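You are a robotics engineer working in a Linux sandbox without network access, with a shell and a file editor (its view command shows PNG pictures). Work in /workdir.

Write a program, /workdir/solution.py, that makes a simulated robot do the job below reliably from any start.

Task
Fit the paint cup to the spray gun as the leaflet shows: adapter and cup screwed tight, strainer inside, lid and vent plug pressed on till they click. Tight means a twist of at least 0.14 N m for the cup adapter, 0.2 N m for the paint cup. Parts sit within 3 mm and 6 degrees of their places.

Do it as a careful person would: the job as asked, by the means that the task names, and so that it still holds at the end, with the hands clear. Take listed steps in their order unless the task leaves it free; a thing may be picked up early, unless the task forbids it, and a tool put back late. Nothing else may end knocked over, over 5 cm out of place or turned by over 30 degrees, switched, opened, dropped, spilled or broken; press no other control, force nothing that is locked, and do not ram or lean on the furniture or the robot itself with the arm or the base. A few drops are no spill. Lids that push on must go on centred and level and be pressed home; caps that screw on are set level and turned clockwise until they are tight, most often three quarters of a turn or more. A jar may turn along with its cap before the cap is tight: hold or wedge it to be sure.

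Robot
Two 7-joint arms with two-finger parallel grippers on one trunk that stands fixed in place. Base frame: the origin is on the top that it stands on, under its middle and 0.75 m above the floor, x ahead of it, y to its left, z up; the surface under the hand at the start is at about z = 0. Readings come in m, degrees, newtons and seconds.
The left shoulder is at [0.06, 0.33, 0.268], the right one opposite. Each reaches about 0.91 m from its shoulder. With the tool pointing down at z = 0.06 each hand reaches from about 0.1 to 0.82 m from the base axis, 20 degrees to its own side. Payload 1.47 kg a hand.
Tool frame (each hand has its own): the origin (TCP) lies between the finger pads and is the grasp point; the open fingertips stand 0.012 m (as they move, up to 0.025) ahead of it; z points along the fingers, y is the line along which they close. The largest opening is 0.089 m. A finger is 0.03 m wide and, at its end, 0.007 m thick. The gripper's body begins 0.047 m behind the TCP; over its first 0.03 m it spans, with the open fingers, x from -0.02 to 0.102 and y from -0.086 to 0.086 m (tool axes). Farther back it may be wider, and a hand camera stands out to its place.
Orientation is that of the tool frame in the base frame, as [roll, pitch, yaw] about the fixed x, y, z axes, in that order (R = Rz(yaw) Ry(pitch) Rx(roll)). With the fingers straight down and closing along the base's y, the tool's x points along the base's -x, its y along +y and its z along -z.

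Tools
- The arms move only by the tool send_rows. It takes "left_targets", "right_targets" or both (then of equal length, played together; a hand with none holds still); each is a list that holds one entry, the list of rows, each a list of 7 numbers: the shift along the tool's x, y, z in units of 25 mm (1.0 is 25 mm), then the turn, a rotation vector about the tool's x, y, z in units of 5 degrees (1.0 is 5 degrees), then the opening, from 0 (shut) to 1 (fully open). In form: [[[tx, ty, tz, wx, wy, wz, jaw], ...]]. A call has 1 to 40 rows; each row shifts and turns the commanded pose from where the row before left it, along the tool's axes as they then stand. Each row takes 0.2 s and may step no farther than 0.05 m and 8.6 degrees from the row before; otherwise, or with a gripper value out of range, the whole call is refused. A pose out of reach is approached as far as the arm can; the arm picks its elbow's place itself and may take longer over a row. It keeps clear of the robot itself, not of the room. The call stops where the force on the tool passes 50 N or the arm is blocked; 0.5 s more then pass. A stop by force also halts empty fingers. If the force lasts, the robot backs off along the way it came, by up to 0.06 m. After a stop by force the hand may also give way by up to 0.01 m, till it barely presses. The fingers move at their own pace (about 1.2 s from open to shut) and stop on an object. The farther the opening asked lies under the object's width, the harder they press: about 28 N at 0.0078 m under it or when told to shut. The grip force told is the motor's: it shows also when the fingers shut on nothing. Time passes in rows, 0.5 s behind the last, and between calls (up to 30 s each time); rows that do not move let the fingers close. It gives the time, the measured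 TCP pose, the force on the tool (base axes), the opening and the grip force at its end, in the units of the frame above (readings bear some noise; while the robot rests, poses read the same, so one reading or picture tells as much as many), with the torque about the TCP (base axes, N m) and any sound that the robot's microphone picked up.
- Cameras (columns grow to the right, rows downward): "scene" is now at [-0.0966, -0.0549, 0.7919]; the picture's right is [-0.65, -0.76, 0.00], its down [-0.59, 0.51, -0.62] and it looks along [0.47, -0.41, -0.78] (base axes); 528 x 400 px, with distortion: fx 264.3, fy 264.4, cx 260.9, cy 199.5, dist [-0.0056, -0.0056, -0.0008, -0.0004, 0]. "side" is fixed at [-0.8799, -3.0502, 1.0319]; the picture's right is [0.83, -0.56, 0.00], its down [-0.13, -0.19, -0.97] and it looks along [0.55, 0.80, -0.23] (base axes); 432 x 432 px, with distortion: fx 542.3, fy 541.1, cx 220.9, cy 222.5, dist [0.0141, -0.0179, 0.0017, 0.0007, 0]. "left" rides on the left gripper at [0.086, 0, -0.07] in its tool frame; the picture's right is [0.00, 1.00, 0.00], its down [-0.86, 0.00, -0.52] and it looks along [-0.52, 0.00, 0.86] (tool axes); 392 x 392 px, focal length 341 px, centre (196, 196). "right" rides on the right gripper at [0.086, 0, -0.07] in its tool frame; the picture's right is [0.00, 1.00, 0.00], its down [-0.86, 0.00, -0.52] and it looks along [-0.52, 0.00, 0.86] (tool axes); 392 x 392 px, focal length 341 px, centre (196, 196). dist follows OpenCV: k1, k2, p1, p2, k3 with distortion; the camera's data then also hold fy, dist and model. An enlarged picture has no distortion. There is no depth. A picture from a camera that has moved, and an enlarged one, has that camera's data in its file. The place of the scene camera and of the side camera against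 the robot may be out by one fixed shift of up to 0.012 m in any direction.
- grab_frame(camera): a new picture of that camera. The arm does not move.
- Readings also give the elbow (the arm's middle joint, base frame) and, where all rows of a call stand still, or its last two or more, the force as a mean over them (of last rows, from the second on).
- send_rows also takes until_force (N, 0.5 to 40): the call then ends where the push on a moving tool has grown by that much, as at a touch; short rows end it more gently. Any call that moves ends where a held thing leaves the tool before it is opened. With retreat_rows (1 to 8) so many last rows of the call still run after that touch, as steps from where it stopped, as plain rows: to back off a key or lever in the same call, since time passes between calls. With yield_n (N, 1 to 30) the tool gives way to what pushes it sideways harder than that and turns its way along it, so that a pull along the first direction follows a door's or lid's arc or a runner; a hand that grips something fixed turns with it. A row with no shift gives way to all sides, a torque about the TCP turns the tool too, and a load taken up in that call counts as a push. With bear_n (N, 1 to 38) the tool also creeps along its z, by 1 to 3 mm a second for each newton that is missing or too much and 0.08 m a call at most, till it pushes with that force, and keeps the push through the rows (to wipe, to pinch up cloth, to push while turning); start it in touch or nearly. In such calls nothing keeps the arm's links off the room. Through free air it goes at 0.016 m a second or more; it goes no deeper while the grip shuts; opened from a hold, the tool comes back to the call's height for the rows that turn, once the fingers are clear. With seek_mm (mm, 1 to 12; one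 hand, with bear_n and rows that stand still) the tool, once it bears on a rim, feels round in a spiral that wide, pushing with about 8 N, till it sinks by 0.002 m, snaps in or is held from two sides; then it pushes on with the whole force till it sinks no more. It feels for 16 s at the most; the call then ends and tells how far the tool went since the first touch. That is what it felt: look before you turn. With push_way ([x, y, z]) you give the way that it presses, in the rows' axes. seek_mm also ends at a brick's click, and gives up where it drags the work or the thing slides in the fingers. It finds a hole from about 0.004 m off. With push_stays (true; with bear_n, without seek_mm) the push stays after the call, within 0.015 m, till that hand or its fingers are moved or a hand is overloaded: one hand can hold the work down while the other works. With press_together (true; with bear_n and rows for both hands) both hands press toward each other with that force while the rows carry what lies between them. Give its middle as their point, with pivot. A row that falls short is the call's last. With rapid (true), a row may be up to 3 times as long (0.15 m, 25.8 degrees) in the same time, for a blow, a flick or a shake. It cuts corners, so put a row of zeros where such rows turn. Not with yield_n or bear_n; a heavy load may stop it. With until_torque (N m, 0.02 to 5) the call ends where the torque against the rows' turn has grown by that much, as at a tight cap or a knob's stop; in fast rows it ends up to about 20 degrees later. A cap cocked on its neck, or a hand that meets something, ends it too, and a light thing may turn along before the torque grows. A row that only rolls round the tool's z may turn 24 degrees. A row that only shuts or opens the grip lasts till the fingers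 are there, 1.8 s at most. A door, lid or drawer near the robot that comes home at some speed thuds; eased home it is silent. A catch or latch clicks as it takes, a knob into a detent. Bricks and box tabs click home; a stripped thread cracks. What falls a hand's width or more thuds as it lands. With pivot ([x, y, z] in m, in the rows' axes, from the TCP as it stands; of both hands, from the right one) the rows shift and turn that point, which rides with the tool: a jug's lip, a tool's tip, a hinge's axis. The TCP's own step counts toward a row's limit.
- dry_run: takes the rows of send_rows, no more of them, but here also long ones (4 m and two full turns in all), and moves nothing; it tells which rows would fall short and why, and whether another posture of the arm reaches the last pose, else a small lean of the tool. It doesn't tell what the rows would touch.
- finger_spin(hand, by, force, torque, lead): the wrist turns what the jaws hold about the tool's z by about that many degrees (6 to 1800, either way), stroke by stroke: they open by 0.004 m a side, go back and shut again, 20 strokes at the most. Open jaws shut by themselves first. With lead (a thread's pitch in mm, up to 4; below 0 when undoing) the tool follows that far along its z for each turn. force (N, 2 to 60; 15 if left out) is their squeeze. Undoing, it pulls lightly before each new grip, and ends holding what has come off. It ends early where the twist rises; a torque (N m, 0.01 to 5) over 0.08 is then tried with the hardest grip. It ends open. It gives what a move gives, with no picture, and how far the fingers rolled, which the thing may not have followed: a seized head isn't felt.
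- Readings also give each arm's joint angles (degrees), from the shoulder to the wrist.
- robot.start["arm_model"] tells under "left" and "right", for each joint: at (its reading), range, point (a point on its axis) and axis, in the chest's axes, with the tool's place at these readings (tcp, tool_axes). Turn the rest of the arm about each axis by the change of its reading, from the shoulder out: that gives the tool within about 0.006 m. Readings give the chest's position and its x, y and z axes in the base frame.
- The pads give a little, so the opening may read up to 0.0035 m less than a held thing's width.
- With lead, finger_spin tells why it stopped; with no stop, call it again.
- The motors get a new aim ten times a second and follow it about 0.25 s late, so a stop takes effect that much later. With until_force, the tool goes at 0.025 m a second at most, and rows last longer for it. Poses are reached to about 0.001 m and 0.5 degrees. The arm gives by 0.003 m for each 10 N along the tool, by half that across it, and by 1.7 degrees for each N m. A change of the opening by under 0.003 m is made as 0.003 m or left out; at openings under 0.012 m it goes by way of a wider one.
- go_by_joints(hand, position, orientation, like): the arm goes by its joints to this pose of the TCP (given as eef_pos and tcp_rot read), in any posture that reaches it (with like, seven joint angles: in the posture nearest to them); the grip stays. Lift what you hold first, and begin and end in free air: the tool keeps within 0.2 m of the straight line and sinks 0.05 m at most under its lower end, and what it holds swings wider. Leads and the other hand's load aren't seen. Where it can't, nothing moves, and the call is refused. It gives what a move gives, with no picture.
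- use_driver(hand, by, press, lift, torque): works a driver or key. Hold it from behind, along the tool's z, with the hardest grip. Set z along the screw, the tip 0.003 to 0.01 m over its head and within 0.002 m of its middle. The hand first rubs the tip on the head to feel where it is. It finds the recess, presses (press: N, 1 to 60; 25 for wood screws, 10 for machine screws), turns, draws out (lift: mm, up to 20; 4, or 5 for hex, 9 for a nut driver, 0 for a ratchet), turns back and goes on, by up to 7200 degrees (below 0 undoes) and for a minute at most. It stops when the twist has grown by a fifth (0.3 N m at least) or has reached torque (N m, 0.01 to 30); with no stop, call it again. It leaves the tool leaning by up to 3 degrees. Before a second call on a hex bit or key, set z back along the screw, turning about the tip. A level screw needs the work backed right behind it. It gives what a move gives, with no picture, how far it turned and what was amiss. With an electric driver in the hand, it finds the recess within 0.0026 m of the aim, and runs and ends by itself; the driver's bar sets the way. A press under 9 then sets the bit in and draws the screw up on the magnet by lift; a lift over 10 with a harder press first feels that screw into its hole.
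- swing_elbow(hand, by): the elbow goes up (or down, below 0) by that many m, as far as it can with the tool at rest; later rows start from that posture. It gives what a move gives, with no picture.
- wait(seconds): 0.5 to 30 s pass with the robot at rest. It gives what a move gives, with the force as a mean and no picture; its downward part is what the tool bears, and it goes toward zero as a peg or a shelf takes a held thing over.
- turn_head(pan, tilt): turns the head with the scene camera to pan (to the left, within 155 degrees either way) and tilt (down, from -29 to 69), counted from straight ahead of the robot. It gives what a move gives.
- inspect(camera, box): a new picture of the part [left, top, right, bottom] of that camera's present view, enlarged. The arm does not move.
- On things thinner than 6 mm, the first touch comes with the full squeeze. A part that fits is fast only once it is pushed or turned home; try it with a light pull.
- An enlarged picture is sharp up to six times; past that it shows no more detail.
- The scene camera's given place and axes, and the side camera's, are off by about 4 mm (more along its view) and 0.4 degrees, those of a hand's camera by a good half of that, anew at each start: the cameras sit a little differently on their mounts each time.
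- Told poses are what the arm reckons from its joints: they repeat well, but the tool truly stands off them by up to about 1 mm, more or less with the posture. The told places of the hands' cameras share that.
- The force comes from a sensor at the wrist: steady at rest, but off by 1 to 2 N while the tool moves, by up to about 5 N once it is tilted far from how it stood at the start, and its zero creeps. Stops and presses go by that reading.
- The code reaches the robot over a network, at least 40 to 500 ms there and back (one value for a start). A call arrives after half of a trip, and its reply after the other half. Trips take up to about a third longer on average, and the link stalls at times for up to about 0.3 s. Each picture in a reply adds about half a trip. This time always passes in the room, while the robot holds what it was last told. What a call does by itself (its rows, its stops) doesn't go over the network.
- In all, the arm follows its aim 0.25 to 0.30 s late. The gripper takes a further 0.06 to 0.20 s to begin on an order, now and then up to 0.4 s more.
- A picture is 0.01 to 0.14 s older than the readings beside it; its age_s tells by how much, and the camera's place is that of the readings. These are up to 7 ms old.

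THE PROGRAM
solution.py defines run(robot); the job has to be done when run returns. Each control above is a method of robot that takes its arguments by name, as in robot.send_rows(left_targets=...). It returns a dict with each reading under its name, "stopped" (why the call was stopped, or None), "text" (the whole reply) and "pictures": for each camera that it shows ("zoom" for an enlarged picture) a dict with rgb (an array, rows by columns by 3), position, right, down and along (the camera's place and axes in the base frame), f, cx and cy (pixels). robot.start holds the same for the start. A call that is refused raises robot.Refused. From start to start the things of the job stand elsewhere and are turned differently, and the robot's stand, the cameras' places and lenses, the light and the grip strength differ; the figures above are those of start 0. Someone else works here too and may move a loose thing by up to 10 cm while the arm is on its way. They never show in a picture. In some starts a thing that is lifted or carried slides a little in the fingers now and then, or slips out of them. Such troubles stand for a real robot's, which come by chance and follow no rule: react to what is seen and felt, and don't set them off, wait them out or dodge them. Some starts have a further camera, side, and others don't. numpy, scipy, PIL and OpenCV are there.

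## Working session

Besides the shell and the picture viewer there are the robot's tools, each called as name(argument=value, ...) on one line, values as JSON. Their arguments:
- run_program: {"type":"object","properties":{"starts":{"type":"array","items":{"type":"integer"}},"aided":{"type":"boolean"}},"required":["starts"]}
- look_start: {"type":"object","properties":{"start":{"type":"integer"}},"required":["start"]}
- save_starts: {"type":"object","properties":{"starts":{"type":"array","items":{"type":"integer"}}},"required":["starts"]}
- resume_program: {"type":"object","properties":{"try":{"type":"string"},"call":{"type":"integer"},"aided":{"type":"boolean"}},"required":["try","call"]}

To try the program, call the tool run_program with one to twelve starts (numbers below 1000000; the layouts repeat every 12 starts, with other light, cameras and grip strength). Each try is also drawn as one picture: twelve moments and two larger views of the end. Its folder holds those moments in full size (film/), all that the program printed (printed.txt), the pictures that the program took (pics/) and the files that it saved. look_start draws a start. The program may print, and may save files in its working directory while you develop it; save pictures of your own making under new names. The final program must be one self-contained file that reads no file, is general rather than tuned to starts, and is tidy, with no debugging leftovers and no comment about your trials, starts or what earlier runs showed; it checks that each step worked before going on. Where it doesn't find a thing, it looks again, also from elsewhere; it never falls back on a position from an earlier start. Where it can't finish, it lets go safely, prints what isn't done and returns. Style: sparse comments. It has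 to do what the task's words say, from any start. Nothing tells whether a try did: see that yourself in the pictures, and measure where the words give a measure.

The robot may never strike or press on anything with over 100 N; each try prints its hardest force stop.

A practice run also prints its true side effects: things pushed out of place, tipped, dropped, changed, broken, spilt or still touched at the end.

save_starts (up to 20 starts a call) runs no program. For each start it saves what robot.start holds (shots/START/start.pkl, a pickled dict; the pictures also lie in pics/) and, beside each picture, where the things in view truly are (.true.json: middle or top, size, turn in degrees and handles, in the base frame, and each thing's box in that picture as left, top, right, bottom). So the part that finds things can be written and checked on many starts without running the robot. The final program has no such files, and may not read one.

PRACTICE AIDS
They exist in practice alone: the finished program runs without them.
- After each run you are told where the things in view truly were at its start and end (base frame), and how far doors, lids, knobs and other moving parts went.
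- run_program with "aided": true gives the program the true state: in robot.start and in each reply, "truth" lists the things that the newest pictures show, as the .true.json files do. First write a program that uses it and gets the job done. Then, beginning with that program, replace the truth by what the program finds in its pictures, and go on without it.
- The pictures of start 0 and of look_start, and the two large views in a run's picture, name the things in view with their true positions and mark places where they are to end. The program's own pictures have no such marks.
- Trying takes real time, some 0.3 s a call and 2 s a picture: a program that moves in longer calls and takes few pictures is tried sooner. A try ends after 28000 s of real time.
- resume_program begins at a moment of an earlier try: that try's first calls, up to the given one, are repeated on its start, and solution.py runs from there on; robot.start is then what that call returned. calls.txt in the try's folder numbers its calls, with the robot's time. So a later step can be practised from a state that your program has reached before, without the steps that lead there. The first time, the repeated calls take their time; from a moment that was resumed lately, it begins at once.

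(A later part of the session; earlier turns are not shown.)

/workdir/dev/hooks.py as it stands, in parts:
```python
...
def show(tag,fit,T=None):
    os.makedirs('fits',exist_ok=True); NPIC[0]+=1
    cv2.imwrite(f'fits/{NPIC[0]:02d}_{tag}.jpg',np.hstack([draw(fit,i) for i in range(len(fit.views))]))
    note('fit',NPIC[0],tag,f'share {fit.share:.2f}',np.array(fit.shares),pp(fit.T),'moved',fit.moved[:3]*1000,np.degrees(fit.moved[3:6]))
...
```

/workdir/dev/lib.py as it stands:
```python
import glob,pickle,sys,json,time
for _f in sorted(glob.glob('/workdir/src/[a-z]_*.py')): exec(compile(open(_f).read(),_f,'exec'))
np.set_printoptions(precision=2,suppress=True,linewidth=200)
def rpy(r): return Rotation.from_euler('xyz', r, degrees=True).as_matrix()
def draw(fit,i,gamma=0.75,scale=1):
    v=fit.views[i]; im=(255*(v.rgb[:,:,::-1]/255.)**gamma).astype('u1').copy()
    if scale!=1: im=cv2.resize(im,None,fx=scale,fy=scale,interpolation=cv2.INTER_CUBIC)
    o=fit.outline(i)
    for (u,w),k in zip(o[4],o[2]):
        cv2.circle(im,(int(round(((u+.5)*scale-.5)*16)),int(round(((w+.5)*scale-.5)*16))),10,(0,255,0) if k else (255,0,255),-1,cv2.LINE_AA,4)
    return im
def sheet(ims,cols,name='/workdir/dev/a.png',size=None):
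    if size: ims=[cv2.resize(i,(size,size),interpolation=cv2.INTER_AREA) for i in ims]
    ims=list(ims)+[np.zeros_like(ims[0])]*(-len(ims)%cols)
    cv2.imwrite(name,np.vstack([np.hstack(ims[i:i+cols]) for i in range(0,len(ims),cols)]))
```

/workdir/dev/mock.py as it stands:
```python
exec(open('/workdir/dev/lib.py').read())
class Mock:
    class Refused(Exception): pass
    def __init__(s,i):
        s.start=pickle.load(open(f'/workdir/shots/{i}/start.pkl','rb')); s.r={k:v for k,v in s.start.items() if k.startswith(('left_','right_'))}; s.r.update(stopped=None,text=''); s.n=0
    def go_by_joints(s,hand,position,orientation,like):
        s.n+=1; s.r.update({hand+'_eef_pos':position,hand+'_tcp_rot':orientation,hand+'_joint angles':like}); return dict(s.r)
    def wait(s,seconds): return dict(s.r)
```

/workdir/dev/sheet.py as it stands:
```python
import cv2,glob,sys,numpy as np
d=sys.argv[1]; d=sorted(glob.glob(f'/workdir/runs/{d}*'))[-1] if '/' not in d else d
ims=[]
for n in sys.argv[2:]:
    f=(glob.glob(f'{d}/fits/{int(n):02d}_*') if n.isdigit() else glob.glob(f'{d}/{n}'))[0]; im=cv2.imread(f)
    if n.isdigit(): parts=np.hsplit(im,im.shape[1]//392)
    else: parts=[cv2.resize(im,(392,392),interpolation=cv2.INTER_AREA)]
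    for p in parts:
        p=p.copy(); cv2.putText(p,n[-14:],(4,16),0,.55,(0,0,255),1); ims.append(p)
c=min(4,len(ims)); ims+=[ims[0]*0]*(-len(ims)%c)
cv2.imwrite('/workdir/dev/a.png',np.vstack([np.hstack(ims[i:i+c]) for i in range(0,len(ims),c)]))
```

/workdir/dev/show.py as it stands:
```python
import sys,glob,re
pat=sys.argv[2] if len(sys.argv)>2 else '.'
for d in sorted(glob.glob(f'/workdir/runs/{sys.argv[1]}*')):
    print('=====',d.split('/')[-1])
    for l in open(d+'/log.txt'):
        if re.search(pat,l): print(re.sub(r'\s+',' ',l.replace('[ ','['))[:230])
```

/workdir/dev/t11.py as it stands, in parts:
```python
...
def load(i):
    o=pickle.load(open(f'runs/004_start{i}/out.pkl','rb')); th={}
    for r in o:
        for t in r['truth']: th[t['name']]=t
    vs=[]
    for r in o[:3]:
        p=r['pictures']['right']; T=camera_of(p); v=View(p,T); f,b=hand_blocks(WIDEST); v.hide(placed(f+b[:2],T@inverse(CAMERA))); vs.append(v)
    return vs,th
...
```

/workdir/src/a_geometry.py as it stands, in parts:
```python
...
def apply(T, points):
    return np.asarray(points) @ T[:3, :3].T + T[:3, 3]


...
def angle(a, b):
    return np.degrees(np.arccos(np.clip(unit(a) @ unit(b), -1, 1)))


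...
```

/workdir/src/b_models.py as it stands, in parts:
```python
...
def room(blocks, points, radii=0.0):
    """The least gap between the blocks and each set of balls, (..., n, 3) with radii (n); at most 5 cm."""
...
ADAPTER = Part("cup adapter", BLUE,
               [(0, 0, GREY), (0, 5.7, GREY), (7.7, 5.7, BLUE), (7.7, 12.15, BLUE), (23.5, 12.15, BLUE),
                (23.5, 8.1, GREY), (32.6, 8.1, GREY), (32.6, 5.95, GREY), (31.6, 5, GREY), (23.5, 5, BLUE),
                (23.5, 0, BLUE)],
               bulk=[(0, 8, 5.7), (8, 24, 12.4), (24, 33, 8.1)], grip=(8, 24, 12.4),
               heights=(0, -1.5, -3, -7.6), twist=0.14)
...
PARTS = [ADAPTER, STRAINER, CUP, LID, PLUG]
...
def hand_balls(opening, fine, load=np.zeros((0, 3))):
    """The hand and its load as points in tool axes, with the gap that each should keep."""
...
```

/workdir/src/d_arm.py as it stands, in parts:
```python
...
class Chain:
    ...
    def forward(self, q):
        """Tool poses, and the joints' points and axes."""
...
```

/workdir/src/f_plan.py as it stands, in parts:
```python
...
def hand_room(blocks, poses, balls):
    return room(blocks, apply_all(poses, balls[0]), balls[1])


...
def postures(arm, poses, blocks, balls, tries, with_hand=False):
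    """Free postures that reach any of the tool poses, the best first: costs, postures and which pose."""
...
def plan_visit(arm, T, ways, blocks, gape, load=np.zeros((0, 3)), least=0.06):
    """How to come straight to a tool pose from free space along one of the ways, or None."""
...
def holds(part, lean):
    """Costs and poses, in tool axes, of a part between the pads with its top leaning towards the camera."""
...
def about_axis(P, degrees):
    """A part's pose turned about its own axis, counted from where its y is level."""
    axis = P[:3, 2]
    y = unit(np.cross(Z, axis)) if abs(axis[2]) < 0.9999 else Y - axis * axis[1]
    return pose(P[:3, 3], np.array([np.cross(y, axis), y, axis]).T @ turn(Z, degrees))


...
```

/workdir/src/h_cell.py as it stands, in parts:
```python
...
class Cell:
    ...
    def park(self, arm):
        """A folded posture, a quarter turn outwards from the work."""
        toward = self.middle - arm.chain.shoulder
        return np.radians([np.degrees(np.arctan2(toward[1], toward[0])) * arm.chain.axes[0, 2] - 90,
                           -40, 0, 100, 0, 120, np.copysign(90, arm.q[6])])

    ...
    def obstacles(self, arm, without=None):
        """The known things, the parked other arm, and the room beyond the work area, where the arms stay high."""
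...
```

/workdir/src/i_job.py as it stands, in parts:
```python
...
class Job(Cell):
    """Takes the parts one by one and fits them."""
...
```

```bash
cd /workdir && python dev/show.py 018_start6 '^(?!.*(colour|id_|saved))' | tail -n +6
```

```text
[72 67s] grasp 1.67 right (0, 225) hold [-0. 0. 36.39] gape 39 pick 0.51 [300.43 -182.83 47.38] z[-0.01 -0.01 -1. ] [31. -27. 1. 162. 0. 46. -14.] put 0.62 z[-0. -0. -1.] 4.1s 
[80 75s] fit 6 pick share 0.69 [0.69] [299.28 -183.38 10.13] z[0.02 0.02 1. ] moved [-0.54 0.02 -0.87] [-0.87 0.77 0.02] 
[80 75s] centre [299.68 -182.99 26.42] tilt 2.0 truth [300. -183. 27.] 0 
[89 84s] fit 7 sight_load share 0.71 [0.71] [299.95 -182.78 80.89] z[-0.01 -0.01 1. ] moved [0.16 -0.24 0.33] [-0.12 3.13 0.01] 
[89 84s] centre [299.71 -183.01 97.19] tilt 1.2 truth [300. -183. 98.] 0 
[89 84s] == done pick cup adapter 
[89 84s] vantage [0. -0. 15.] 
[94 92s] fit 8 sight_stack share 0.57 [0.57] [339.73 -299.58 175.88] z[-0. -0. 1.] moved [0.28 0.3 -0.12] [0. -0.05 -0. ] 
[95 93s] fit 9 sight_load share 0.74 [0.74] [339.91 -299.48 203.2 ] z[0. -0. 1.] moved [0.43 -0.02 -0.41] [-0.01 -0.25 0. ] 
[95 93s] centre [339.98 -299.55 219.5 ] tilt 0.4 truth [340. -300. 220.] 1 
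[101 99s] fit 10 sight_load share 0.71 [0.71] [339.64 -299.61 182.78] z[-0.01 -0. 1. ] moved [0.32 -0.05 -0.2 ] [0.02 0.13 -0. ] 
[101 99s] centre [339.55 -299.63 199.08] tilt 0.3 truth [339. -299. 199.] 1 
[103 103s] touch {} load [0.21 0.3 -3.12] F [-0.2 0.5 0.2] M [-0.08 -0.08 -0.01] 
[106 105s] == done insert 
[110 108s] fit 11 check_on_gun share 0.70 [0.7] [339.09 -299.23 172.99] z[0.02 -0.02 1. ] moved [-0.36 0. -0.02] [1.24 0.97 0. ] 
[110 108s] centre [339.37 -299.58 189.28] tilt 1.6 truth [339. -300. 189.] 0 
[114 162s] spin 1194.0 rolled 891.0 strokes 6 [339.9 -299.7 205.9] [-0.11 0.01 0. ] 
[115 186s] finger_spin stopped: the twist at the wrist rose to the torque asked for 
[115 186s] spin 303.0 rolled 155.0 strokes 3 [339.7 -299.5 205.9] [-0.07 -0.03 -0.01] 
[120 189s] fit 12 check_on_gun share 0.67 [0.67] [340.65 -299.64 168.24] z[-0.03 0. 1. ] moved [0.75 -0.06 -0.17] [-0.01 -1.9 0. ] 
[120 189s] centre [340.11 -299.64 184.53] tilt 1.9 truth [340. -299. 185.] 0 
[120 189s] == done fasten cup adapter 
[120 194s] grasp 1.95 right (0, 210) hold [-0. 0. 47.39] gape 25 pick 0.59 [249.72 -163.44 54.45] z[0. -0. -1.] [-45. 42. 112. 142. 136. -64. -114.] put 0.94 z[-0. -0. -1.] 4.9s 
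[136 209s] fit 13 pick share 0.84 [0.84] [249.92 -162.82 8.07] z[0.01 0. 1. ] moved [0.32 0.65 1.01] [-0.11 0.4 0. ] 
[136 209s] centre [250.04 -162.79 24.82] tilt 0.4 truth [249. -163. 25.] 0 
[143 216s] fit 14 sight_load share 0.64 [0.64] [251. -162.98 107.5 ] z[0.01 0. 1. ] moved [-0.12 -0.23 -0.13] [0.05 -0.01 -0. ] 
[143 216s] centre [251.13 -162.96 124.25] tilt 0.4 truth [251. -163. 124.] 1 
[143 216s] == done pick paint strainer 
[143 216s] vantage [0. -0. 15.] 
[148 222s] fit 15 sight_stack share 0.63 [0.63] [340.17 -299.97 176.01] z[0. -0. 1.] moved [0.07 -0.34 0.01] [0.06 0.09 0. ] 
[149 222s] fit 16 sight_load share 0.84 [0.84] [340.05 -299.17 227.02] z[-0.01 -0. 1. ] moved [-0.69 0.06 1.08] [0.34 0.13 -0. ] 
[149 222s] centre [339.93 -299.18 243.77] tilt 0.4 truth [340. -299. 244.] 1 
[155 227s] fit 17 sight_load share 0.84 [0.84] [339.84 -299.63 206.41] z[-0. 0. 1.] moved [-0.12 0.11 0.31] [0.18 0.45 -0. ] 
[155 227s] centre [339.8 -299.55 223.16] tilt 0.3 truth [340. -300. 224.] 0 
[159 230s] touch {} load [0.3 -0.14 21.71] F [0.1 0.6 -0.2] M [-0.09 0.03 0. ] 
[163 233s] fit 18 sight_load share 0.85 [0.85] [340.69 -300.42 206.82] z[-0. 0.01 1. ] moved [-0.02 -0.01 0.09] [0.09 0.17 -0. ] 
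[163 233s] centre [340.64 -300.32 223.57] tilt 0.4 truth [341. -301. 224.] 0 
[166 238s] touch {} load [0.74 -0.23 5.13] F [-0.4 0.4 0.3] M [-0.06 -0.02 0.01] 
[169 240s] == done insert 
[173 243s] fit 19 check_on_gun share 0.87 [0.87] [340.22 -300.07 181.95] z[0. -0. 1.] moved [0.05 -0.11 -0.05] [0.08 0.14 -0. ] 
[173 243s] centre [340.26 -300.1 198.7 ] tilt 0.2 truth [340. -300. 199.] 0 
[176 247s] touch {} tip [0.15 -0.28 39.24] F [-0.3 0.2 0.2] M [-0.07 0.01 0. ] 
[181 251s] fit 20 check_on_gun share 0.86 [0.86] [340.15 -300.03 181.98] z[0. -0. 1.] moved [-0.08 0.06 -0.02] [0.01 0.09 -0. ] 
[181 251s] centre [340.18 -300.03 198.73] tilt 0.1 truth [340. -300. 199.] 0 
[181 251s] == done fasten paint strainer 
[181 252s] grasp 1.56 right (60, 180) hold [-43.36 0. 37.61] gape 70 pick 0.50 [354.23 -572.7 38.96] z[-0.5 -0.04 -0.87] [-78. 16. 51. 121. -27. 78. -18.] put 0.46 z[-0.43 0.75 -0.5 ] 0.9s 
[182 256s] route 6 2.4s 
[196 268s] fit 21 pick share 0.71 [0.71] [298.6 -577.85 28.02] z[1. 0.09 0. ] moved [0.51 -0.23 -0.03] [0. -0.02 0.01] 
[196 268s] centre [340.38 -574.19 28.03] tilt 90.0 truth [340. -574. 28.] 90 
[204 276s] fit 22 sight_load share 0.69 [0.69] [298.79 -578.1 116.53] z[1. 0.09 0. ] moved [0.78 -0.14 0.74] [-0.06 0.2 -0.1 ] 
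[204 276s] centre [340.58 -574.35 116.55] tilt 90.0 truth [340. -574. 117.] 90 
[204 276s] == done pick paint cup 
[204 276s] vantage [42.65 -98.9 -0.01] 
[210 284s] fit 23 sight_stack share 0.76 [0.76] [339.64 -299.8 176.1 ] z[-0. -0. 1.] moved [-0.58 0.21 0.1 ] [0.11 -0.15 -0. ] 
[211 285s] fit 24 sight_load share 0.78 [0.78] [382.54 -399.1 226.95] z[0.01 -0. 1. ] moved [-0.19 0.14 -0.13] [0.02 0.38 0.03] 
[211 285s] centre [382.76 -399.16 268.9 ] tilt 0.3 truth [383. -399. 268.] 0 
[215 292s] fit 25 sight_load share 0.81 [0.81] [340.46 -299.76 221.5 ] z[-0.01 -0. 1. ] moved [-0. 0.09 -0.21] [-0.05 -0.41 -0.09] 
[215 292s] centre [339.93 -299.85 263.45] tilt 0.7 truth [340. -300. 263.] 1 
[217 296s] touch {} load [-0.18 -0.41 21.46] F [0.2 0.4 0.5] M [-0.02 0.02 0.01] 
[220 298s] == done insert 
[229 304s] fit 26 check_on_gun share 0.72 [0.72] [339.73 -299.88 196.73] z[-0. 0. 1.] moved [0.19 0.07 -0.27] [-0.11 -0.01 0. ] 
[229 304s] centre [339.72 -299.8 238.68] tilt 0.1 truth [340. -300. 239.] 0 
[233 379s] finger_spin stopped: the twist at the wrist rose to the torque asked for 
[233 379s] spin 1290.0000000000002 rolled 1089.0 strokes 8 [340.8 -300.1 269.2] [-0.11 0.01 -0.01] 
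[238 383s] fit 27 check_on_gun share 0.72 [0.72] [341.38 -299.02 192.2 ] z[-0. -0. 1.] moved [1.62 0.78 0.2 ] [0. -0.05 0. ] 
[238 383s] centre [341.34 -299.02 234.15] tilt 0.0 truth [341. -299. 234.] 0 
[238 383s] == done fasten paint cup 
[238 399s] grasp 4.70 right (0, 150) hold [-0. 0. 23.96] gape 75 pick 2.27 [182.62 -408.53 32.02] z[0. 0. -1.] [ 12. -26. -32. 163. 159. -41. -152.] put 1.07 z[-0. -0. -1.] 15.8s 
[261 423s] fit 28 pick share 0.83 [0.83] [183.64 -408.84 7.93] z[-0. -0. 1.] moved [1. -0.32 -0.13] [0.1 -0.13 -0. ] 
[261 423s] centre [183.62 -408.85 15.43] tilt 0.2 truth [183. -409. 16.] 0 
[269 432s] fit 29 sight_load share 0.81 [0.81] [182.83 -408.79 67.46] z[0. -0.01 1. ] moved [-0.52 0.1 0.57] [0.08 -0.35 0. ] 
[269 432s] centre [182.84 -408.84 74.96] tilt 0.3 truth [183. -409. 75.] 0 
[269 432s] == done pick cup lid 
[269 432s] vantage [-10.25 -38.66 35. ] 
[278 443s] fit 30 sight_stack share 0.72 [0.72] [340.99 -299.05 176.21] z[-0. 0. 1.] moved [-0.44 -0.02 0.21] [-0.01 -0.08 0. ] 
[279 444s] fit 31 sight_load share 0.82 [0.82] [330.83 -337.39 322.82] z[0. -0. 1.] moved [-0.07 0.06 0.14] [0.07 -0.12 0. ] 
[279 444s] centre [330.85 -337.41 330.32] tilt 0.2 truth [331. -337. 331.] 1 
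[285 450s] fit 32 sight_load share 0.83 [0.83] [340.46 -299.1 282.67] z[-0.01 -0.01 1. ] moved [0.68 0.09 -0.74] [0.04 0.54 -0. ] 
[285 450s] centre [340.42 -299.15 290.17] tilt 0.5 truth [340. -299. 290.] 1 
[290 454s] fit 33 sight_load share 0.83 [0.83] [341.28 -299.02 282.26] z[-0. 0. 1.] moved [-0.01 -0.01 0.21] [0. 0.05 0. ] 
[290 454s] centre [341.25 -299.01 289.76] tilt 0.2 truth [341. -299. 290.] 0 
[294 459s] touch {} load [-0.11 0.29 92.46] F [0. 0.7 0.9] M [-0.12 0.05 0. ] 
[297 461s] == done insert 
[303 466s] fit 34 check_on_gun share 0.82 [0.82] [340.53 -299.8 268.29] z[-0. 0. 1.] moved [-0.32 -0.76 0.29] [-0.1 -0.03 -0. ] 
[303 466s] centre [340.53 -299.79 275.79] tilt 0.1 truth [341. -299. 276.] 0 
[306 470s] touch {} tip [-0.2 -0.31 107.64] F [-0.2 0.5 0.4] M [-0.09 0.04 0. ] 
[307 474s] touch {'bear_n': 14} tip [-0.98 -0.92 106.94] F [-1.6 1. 13.8] M [-0.12 0.14 0.01] 
[308 478s] send_rows heard snap 
[308 478s] touch {'bear_n': 22} tip [-0.61 -0.79 105.84] F [-1.9 0. 22.6] M [-0.09 0.18 0.01] 
[313 482s] fit 35 check_on_gun share 0.82 [0.82] [340.88 -299.37 267.21] z[-0. 0. 1.] moved [0.35 0.44 0.21] [-0.18 -0. 0. ] 
[313 482s] centre [340.88 -299.34 274.71] tilt 0.2 truth [341. -299. 275.] 0 
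[313 482s] == done fasten cup lid 
[313 502s] grasp 3.48 right (45, 105) hold [-23.19 0. 31.67] gape 29 pick 0.84 [192.74 -262.07 48.95] z[0.18 -0.68 -0.71] [54. -35. 15. 164. -19. 86. 146.] put 0.74 z[-0.35 -0.61 -0.71] 20.0s 
[322 517s] fit 36 pick share 0.82 [0.82] [194.35 -267.63 10.94] z[0. -0. 1.] moved [0.23 0.2 0.79] [-0.01 -0.19 -0. ] 
[322 517s] centre [194.37 -267.64 20.44] tilt 0.1 truth [194. -268. 20.] 0 
[331 525s] fit 37 sight_load share 0.84 [0.84] [193.54 -267.99 119.82] z[-0. 0.01 1. ] moved [-0.22 -0.09 0.36] [-0.01 0.98 -0.01] 
[331 525s] centre [193.53 -267.85 129.32] tilt 0.8 truth [193. -268. 129.] 0 
[331 525s] == done pick vent plug 
[331 525s] vantage [20.18 34.54 0. ] 
[337 531s] fit 38 sight_stack share 0.85 [0.85] [340.98 -299.76 176.14] z[-0. 0. 1.] moved [0.06 -0.35 0.14] [-0.03 -0.03 -0. ] 
[338 532s] fit 39 sight_load share 0.88 [0.88] [360.53 -264.8 293.76] z[0.01 0.01 1. ] moved [0.28 -0.01 -0.08] [-0.01 0.74 -0.01] 
[338 532s] centre [360.58 -264.74 303.26] tilt 0.5 truth [361. -264. 302.] 1 
[344 537s] fit 40 sight_load share 0.83 [0.83] [340.3 -299.42 288.56] z[0.01 0.01 1. ] moved [0.62 -0.1 -0.45] [-0.06 0.6 -0.06] 
[344 537s] centre [340.38 -299.35 298.06] tilt 0.6 truth [341. -299. 296.] 2 
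[348 541s] touch {} load [ 0.21 -0.19 105.87] F [-0.7 -1.5 0.1] M [0.07 0.01 -0.03] 
[354 545s] fit 41 sight_load share 0.84 [0.84] [340.81 -299.44 288.64] z[0. 0. 1.] moved [0.09 0.05 -0.21] [-0.04 0.02 -0.04] 
[354 545s] centre [340.84 -299.42 298.14] tilt 0.2 truth [341. -299. 296.] 2 
[358 550s] touch {} load [-0.12 0.22 102.65] F [-0.5 -0.4 1.1] M [0.02 0.01 0. ] 
[361 552s] == done insert 
[366 556s] fit 42 check_on_gun share 0.53 [0.53] [341.92 -299.96 276.41] z[-0.02 0.02 1. ] moved [0.76 -0.08 0.4 ] [-1.12 -1.42 0. ] 
[366 556s] centre [341.69 -299.78 285.9 ] tilt 1.8 truth [341. -299. 286.] 0 
[369 561s] touch {} tip [-0.51 -0.15 119.74] F [-0.4 0.4 0.3] M [-0.08 0. 0. ] 
[370 564s] touch {'bear_n': 14} tip [-1.4 -0.26 119.34] F [-1.9 1. 13.5] M [-0.06 0.06 -0.01] 
[371 567s] send_rows heard snap 
[371 567s] touch {'bear_n': 22} tip [-0.7 -0.8 117.84] F [-2.3 -0.1 21.8] M [-0.1 0.11 0. ] 
[376 572s] fit 43 check_on_gun share 0.56 [0.56] [341.87 -299.81 275.49] z[-0.02 0.02 1. ] moved [0.02 0.13 0.49] [-0.98 -0.98 -0. ] 
[376 572s] centre [341.7 -299.65 284.99] tilt 1.4 truth [341. -299. 285.] 0 
[376 572s] == done fasten vent plug 
[380 575s] end 
```

```bash
cd /workdir && python dev/show.py 018_start0 '^\[' | tail -22
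```

```text
===== 018_start0
[15 10s] calibrated right [1.82 1.34 1.9 ] 
[20 14s] board [239.8 -299.78 8.02] z[0. -0. 1.] 0.3s 
[27 20s] board [239.58 -300.75 8.05] z[0. -0. 1.] 0.4s 
[27 21s] gun (array([271.43, -277.35, 176.02]), array([-0.05, -1. , 0. ])) 1.1s 
[37 33s] fit 1 id_pter share 0.63 [0.58 0.67] [176.61 -207.66 19.54] z[1. 0.08 -0.01] moved [0.47 -0.52 -0.77] [0. 0.39 4.87] 
[37 33s] colour [0.83] spot [192.08 -205.75 18.4 ] centre [192.85 -206.27 19.43] tilt 90.4 1.2s 
[47 43s] fit 2 id_iner share 0.87 [0.86 0.88] [340.47 -195.75 0.02] z[0.01 -0. 1. ] moved [1.01 -0.01 -2.75] [0.04 0.42 -0. ] 
[47 43s] colour [0.99] spot [342.08 -195.75 11.5 ] centre [340.59 -195.76 16.77] tilt 0.4 0.8s 
[56 51s] fit 3 id_cup share 0.80 [0.79 0.8 ] [289.5 -427.9 8.87] z[-0. -0. 1.] moved [0.08 -0.99 0.82] [0.06 -0.08 -0. ] 
[56 51s] colour [0.99] spot [289.36 -426.95 58.05] centre [289.44 -427.94 50.82] tilt 0.1 1.0s 
[64 59s] fit 4 id_lid share 0.85 [0.83 0.88] [210.84 -429.13 8.42] z[-0. 0.01 1. ] moved [-1.26 -0.84 0.36] [-0.32 -0.18 -0. ] 
[64 59s] colour [1.] spot [212.08 -428.25 14. ] centre [210.82 -429.09 15.92] tilt 0.4 0.8s 
[78 72s] fit 5 id_plug share 0.82 [0.84 0.81] [176.46 -248.04 9.97] z[-0. 0.01 1. ] moved [-0.62 0.29 1.92] [-0.43 -0.04 0. ] 
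[78 72s] colour [0.86] spot [177.08 -248.25 13.5 ] centre [176.46 -247.97 19.47] tilt 0.4 0.6s 
[78 72s] saved s78.pkl 
[78 85s] grasp None 12.7s 
[78 104s] grasp None 19.3s 
[78 104s] mount TROUBLE the cup adapter cannot be taken where it lies 
[78 104s] Traceback (most recent call last): 
[78 104s] end 
```

```bash
cd /workdir
python dev/sheet.py 018_start6 6 8 10 11 12 15 17 40 42 43 21 26 && cp dev/a.png dev/b.png && python dev/sheet.py 018_start0 1
```

```text
(no output)
```

View /workdir/dev/b.png

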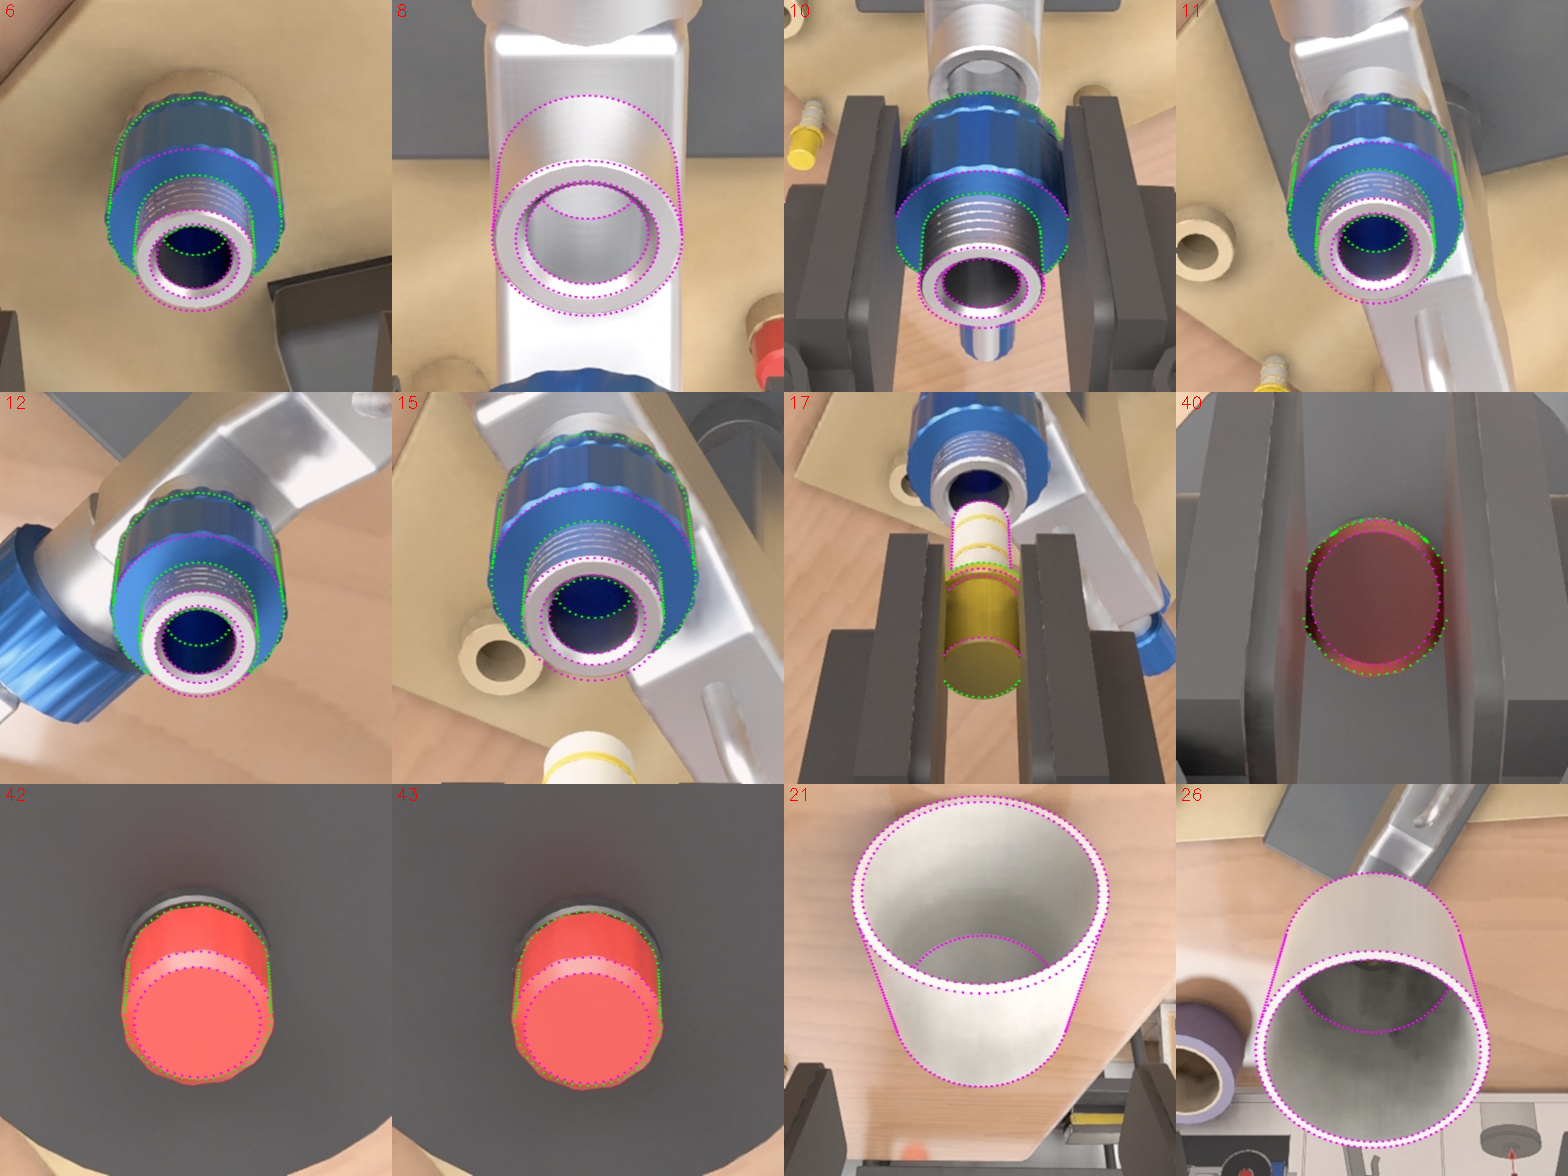

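View /workdir/dev/a.png

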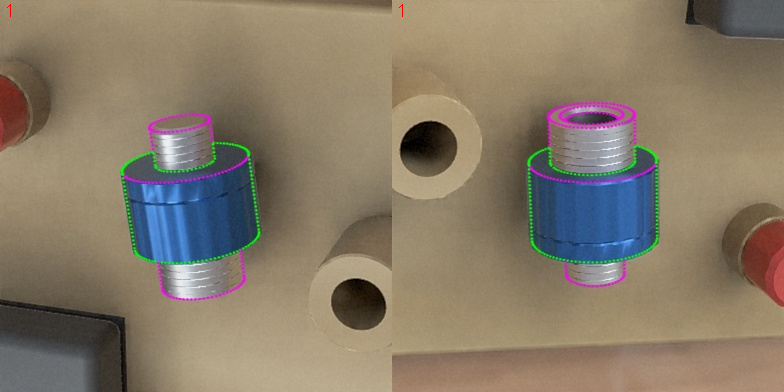

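```bash
cd /workdir && cat >> dev/mock.py <<'EOF'
def load_job(start,state):
    job=Job(Mock(start%12)); d=pickle.load(open(state,'rb')); N={p.name:p for p in PARTS}; N[None]=None
    job.middle,job.board,job.gun=d['middle'],d['board'],d['gun']; job.places={N[k]:v for k,v in d['places'].items()}; job.fitted=[N[k] for k in d['fitted']]
    for a in job.arms: a.q=job.park(a); a.T=a.chain.forward(a.q)[0][0]
    return job
EOF
cat > dev/t13.py <<'EOF'
exec(open('/workdir/dev/mock.py').read())
job=load_job(0,'runs/018_start0/s78.pkl'); part=ADAPTER; P=job.places[part]; arm=job.arms[0]
print(P[:3,3]*1000,P[:3,2]); B=job.obstacles(arm,part)+arm.chain.stand
for lean in (90,75,60,45,-45,-60,-75,-90):
    cost,poses=holds(part,lean)
    for spin in range(0,360,15):
        tools=about_axis(P,spin)@np.linalg.inv(poses)
        if angle(tools[0][:3,2],-Z)>70: continue
        g=[hand_room(B,tools,hand_balls(w,True)) for w in (part.width,part.width+.007,part.width+.014)]
        m=np.minimum(g[0],g[1]); k=np.argmax(np.minimum(m,.002)-cost*.001)
        if m[k]>-0.002:
            pts,r=hand_balls(part.width+.007,True); worst=np.argmin([room([b],apply(tools[k],pts),r) for b in B])
            v=plan_visit(arm,tools[k],[Z,-tools[k][:3,2]],job.obstacles(arm,part),part.width+.007,apply(poses[k],part.skin)) if m[k]>0.0003 else None
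            print(lean,spin,len(cost),'cost',round(cost[k],2),'hold',poses[k][:3,3]*1000,'gaps',np.array([x[k] for x in g])*1000,'worst',worst,B[worst].T[:3,3],'visit',v and round(v.cost,2),len(postures(arm,tools[k][None],job.obstacles(arm,part),hand_balls(.03,False),40)[0]))
EOF
python dev/t13.py
```

```text
[ 176.61 -207.66   20.2 ] [1.   0.08 0.  ]
90 150 230 cost 0.77 hold [-12.     0.    22.39] gaps [-0.42 -1.88 -3.42] worst 6 [ 0.24 -0.3  -0.01] visit None 25
90 165 230 cost 0.17 hold [-10.     0.    20.39] gaps [ 2.08  1.49 -0.63] worst 6 [ 0.24 -0.3  -0.01] visit 1.78 12
90 180 230 cost 0.02 hold [-16.     0.    14.39] gaps [-0.03 -0.03 -1.78] worst 19 [ 0.27 -0.22  0.15] visit None 0
75 165 230 cost 0.96 hold [-3.45  0.   24.54] gaps [1.23 0.63 0.25] worst 6 [ 0.24 -0.3  -0.01] visit 0.7 24
75 180 230 cost 1.08 hold [ 0.55  0.   20.54] gaps [-0.66 -0.66 -1.  ] worst 18 [ 0.27 -0.24  0.15] visit None 13
-75 345 230 cost 0.96 hold [ 3.45  0.   24.54] gaps [1.23 0.63 0.25] worst 6 [ 0.24 -0.3  -0.01] visit 1.16 21
-90 0 230 cost 0.04 hold [14.    0.   16.39] gaps [ 2.95  2.13 -1.05] worst 8 [ 0.21 -0.17  0.02] visit None 0
-90 15 230 cost 0.13 hold [12.    0.   20.39] gaps [ 1.09  1.09 -0.84] worst 18 [ 0.27 -0.24  0.15] visit None 1
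-90 330 230 cost 0.77 hold [12.    0.   22.39] gaps [-0.42 -1.88 -3.42] worst 6 [ 0.24 -0.3  -0.01] visit None 16
-90 345 230 cost 0.17 hold [10.    0.   20.39] gaps [ 2.08  1.49 -0.63] worst 6 [ 0.24 -0.3  -0.01] visit 1.25 4
```

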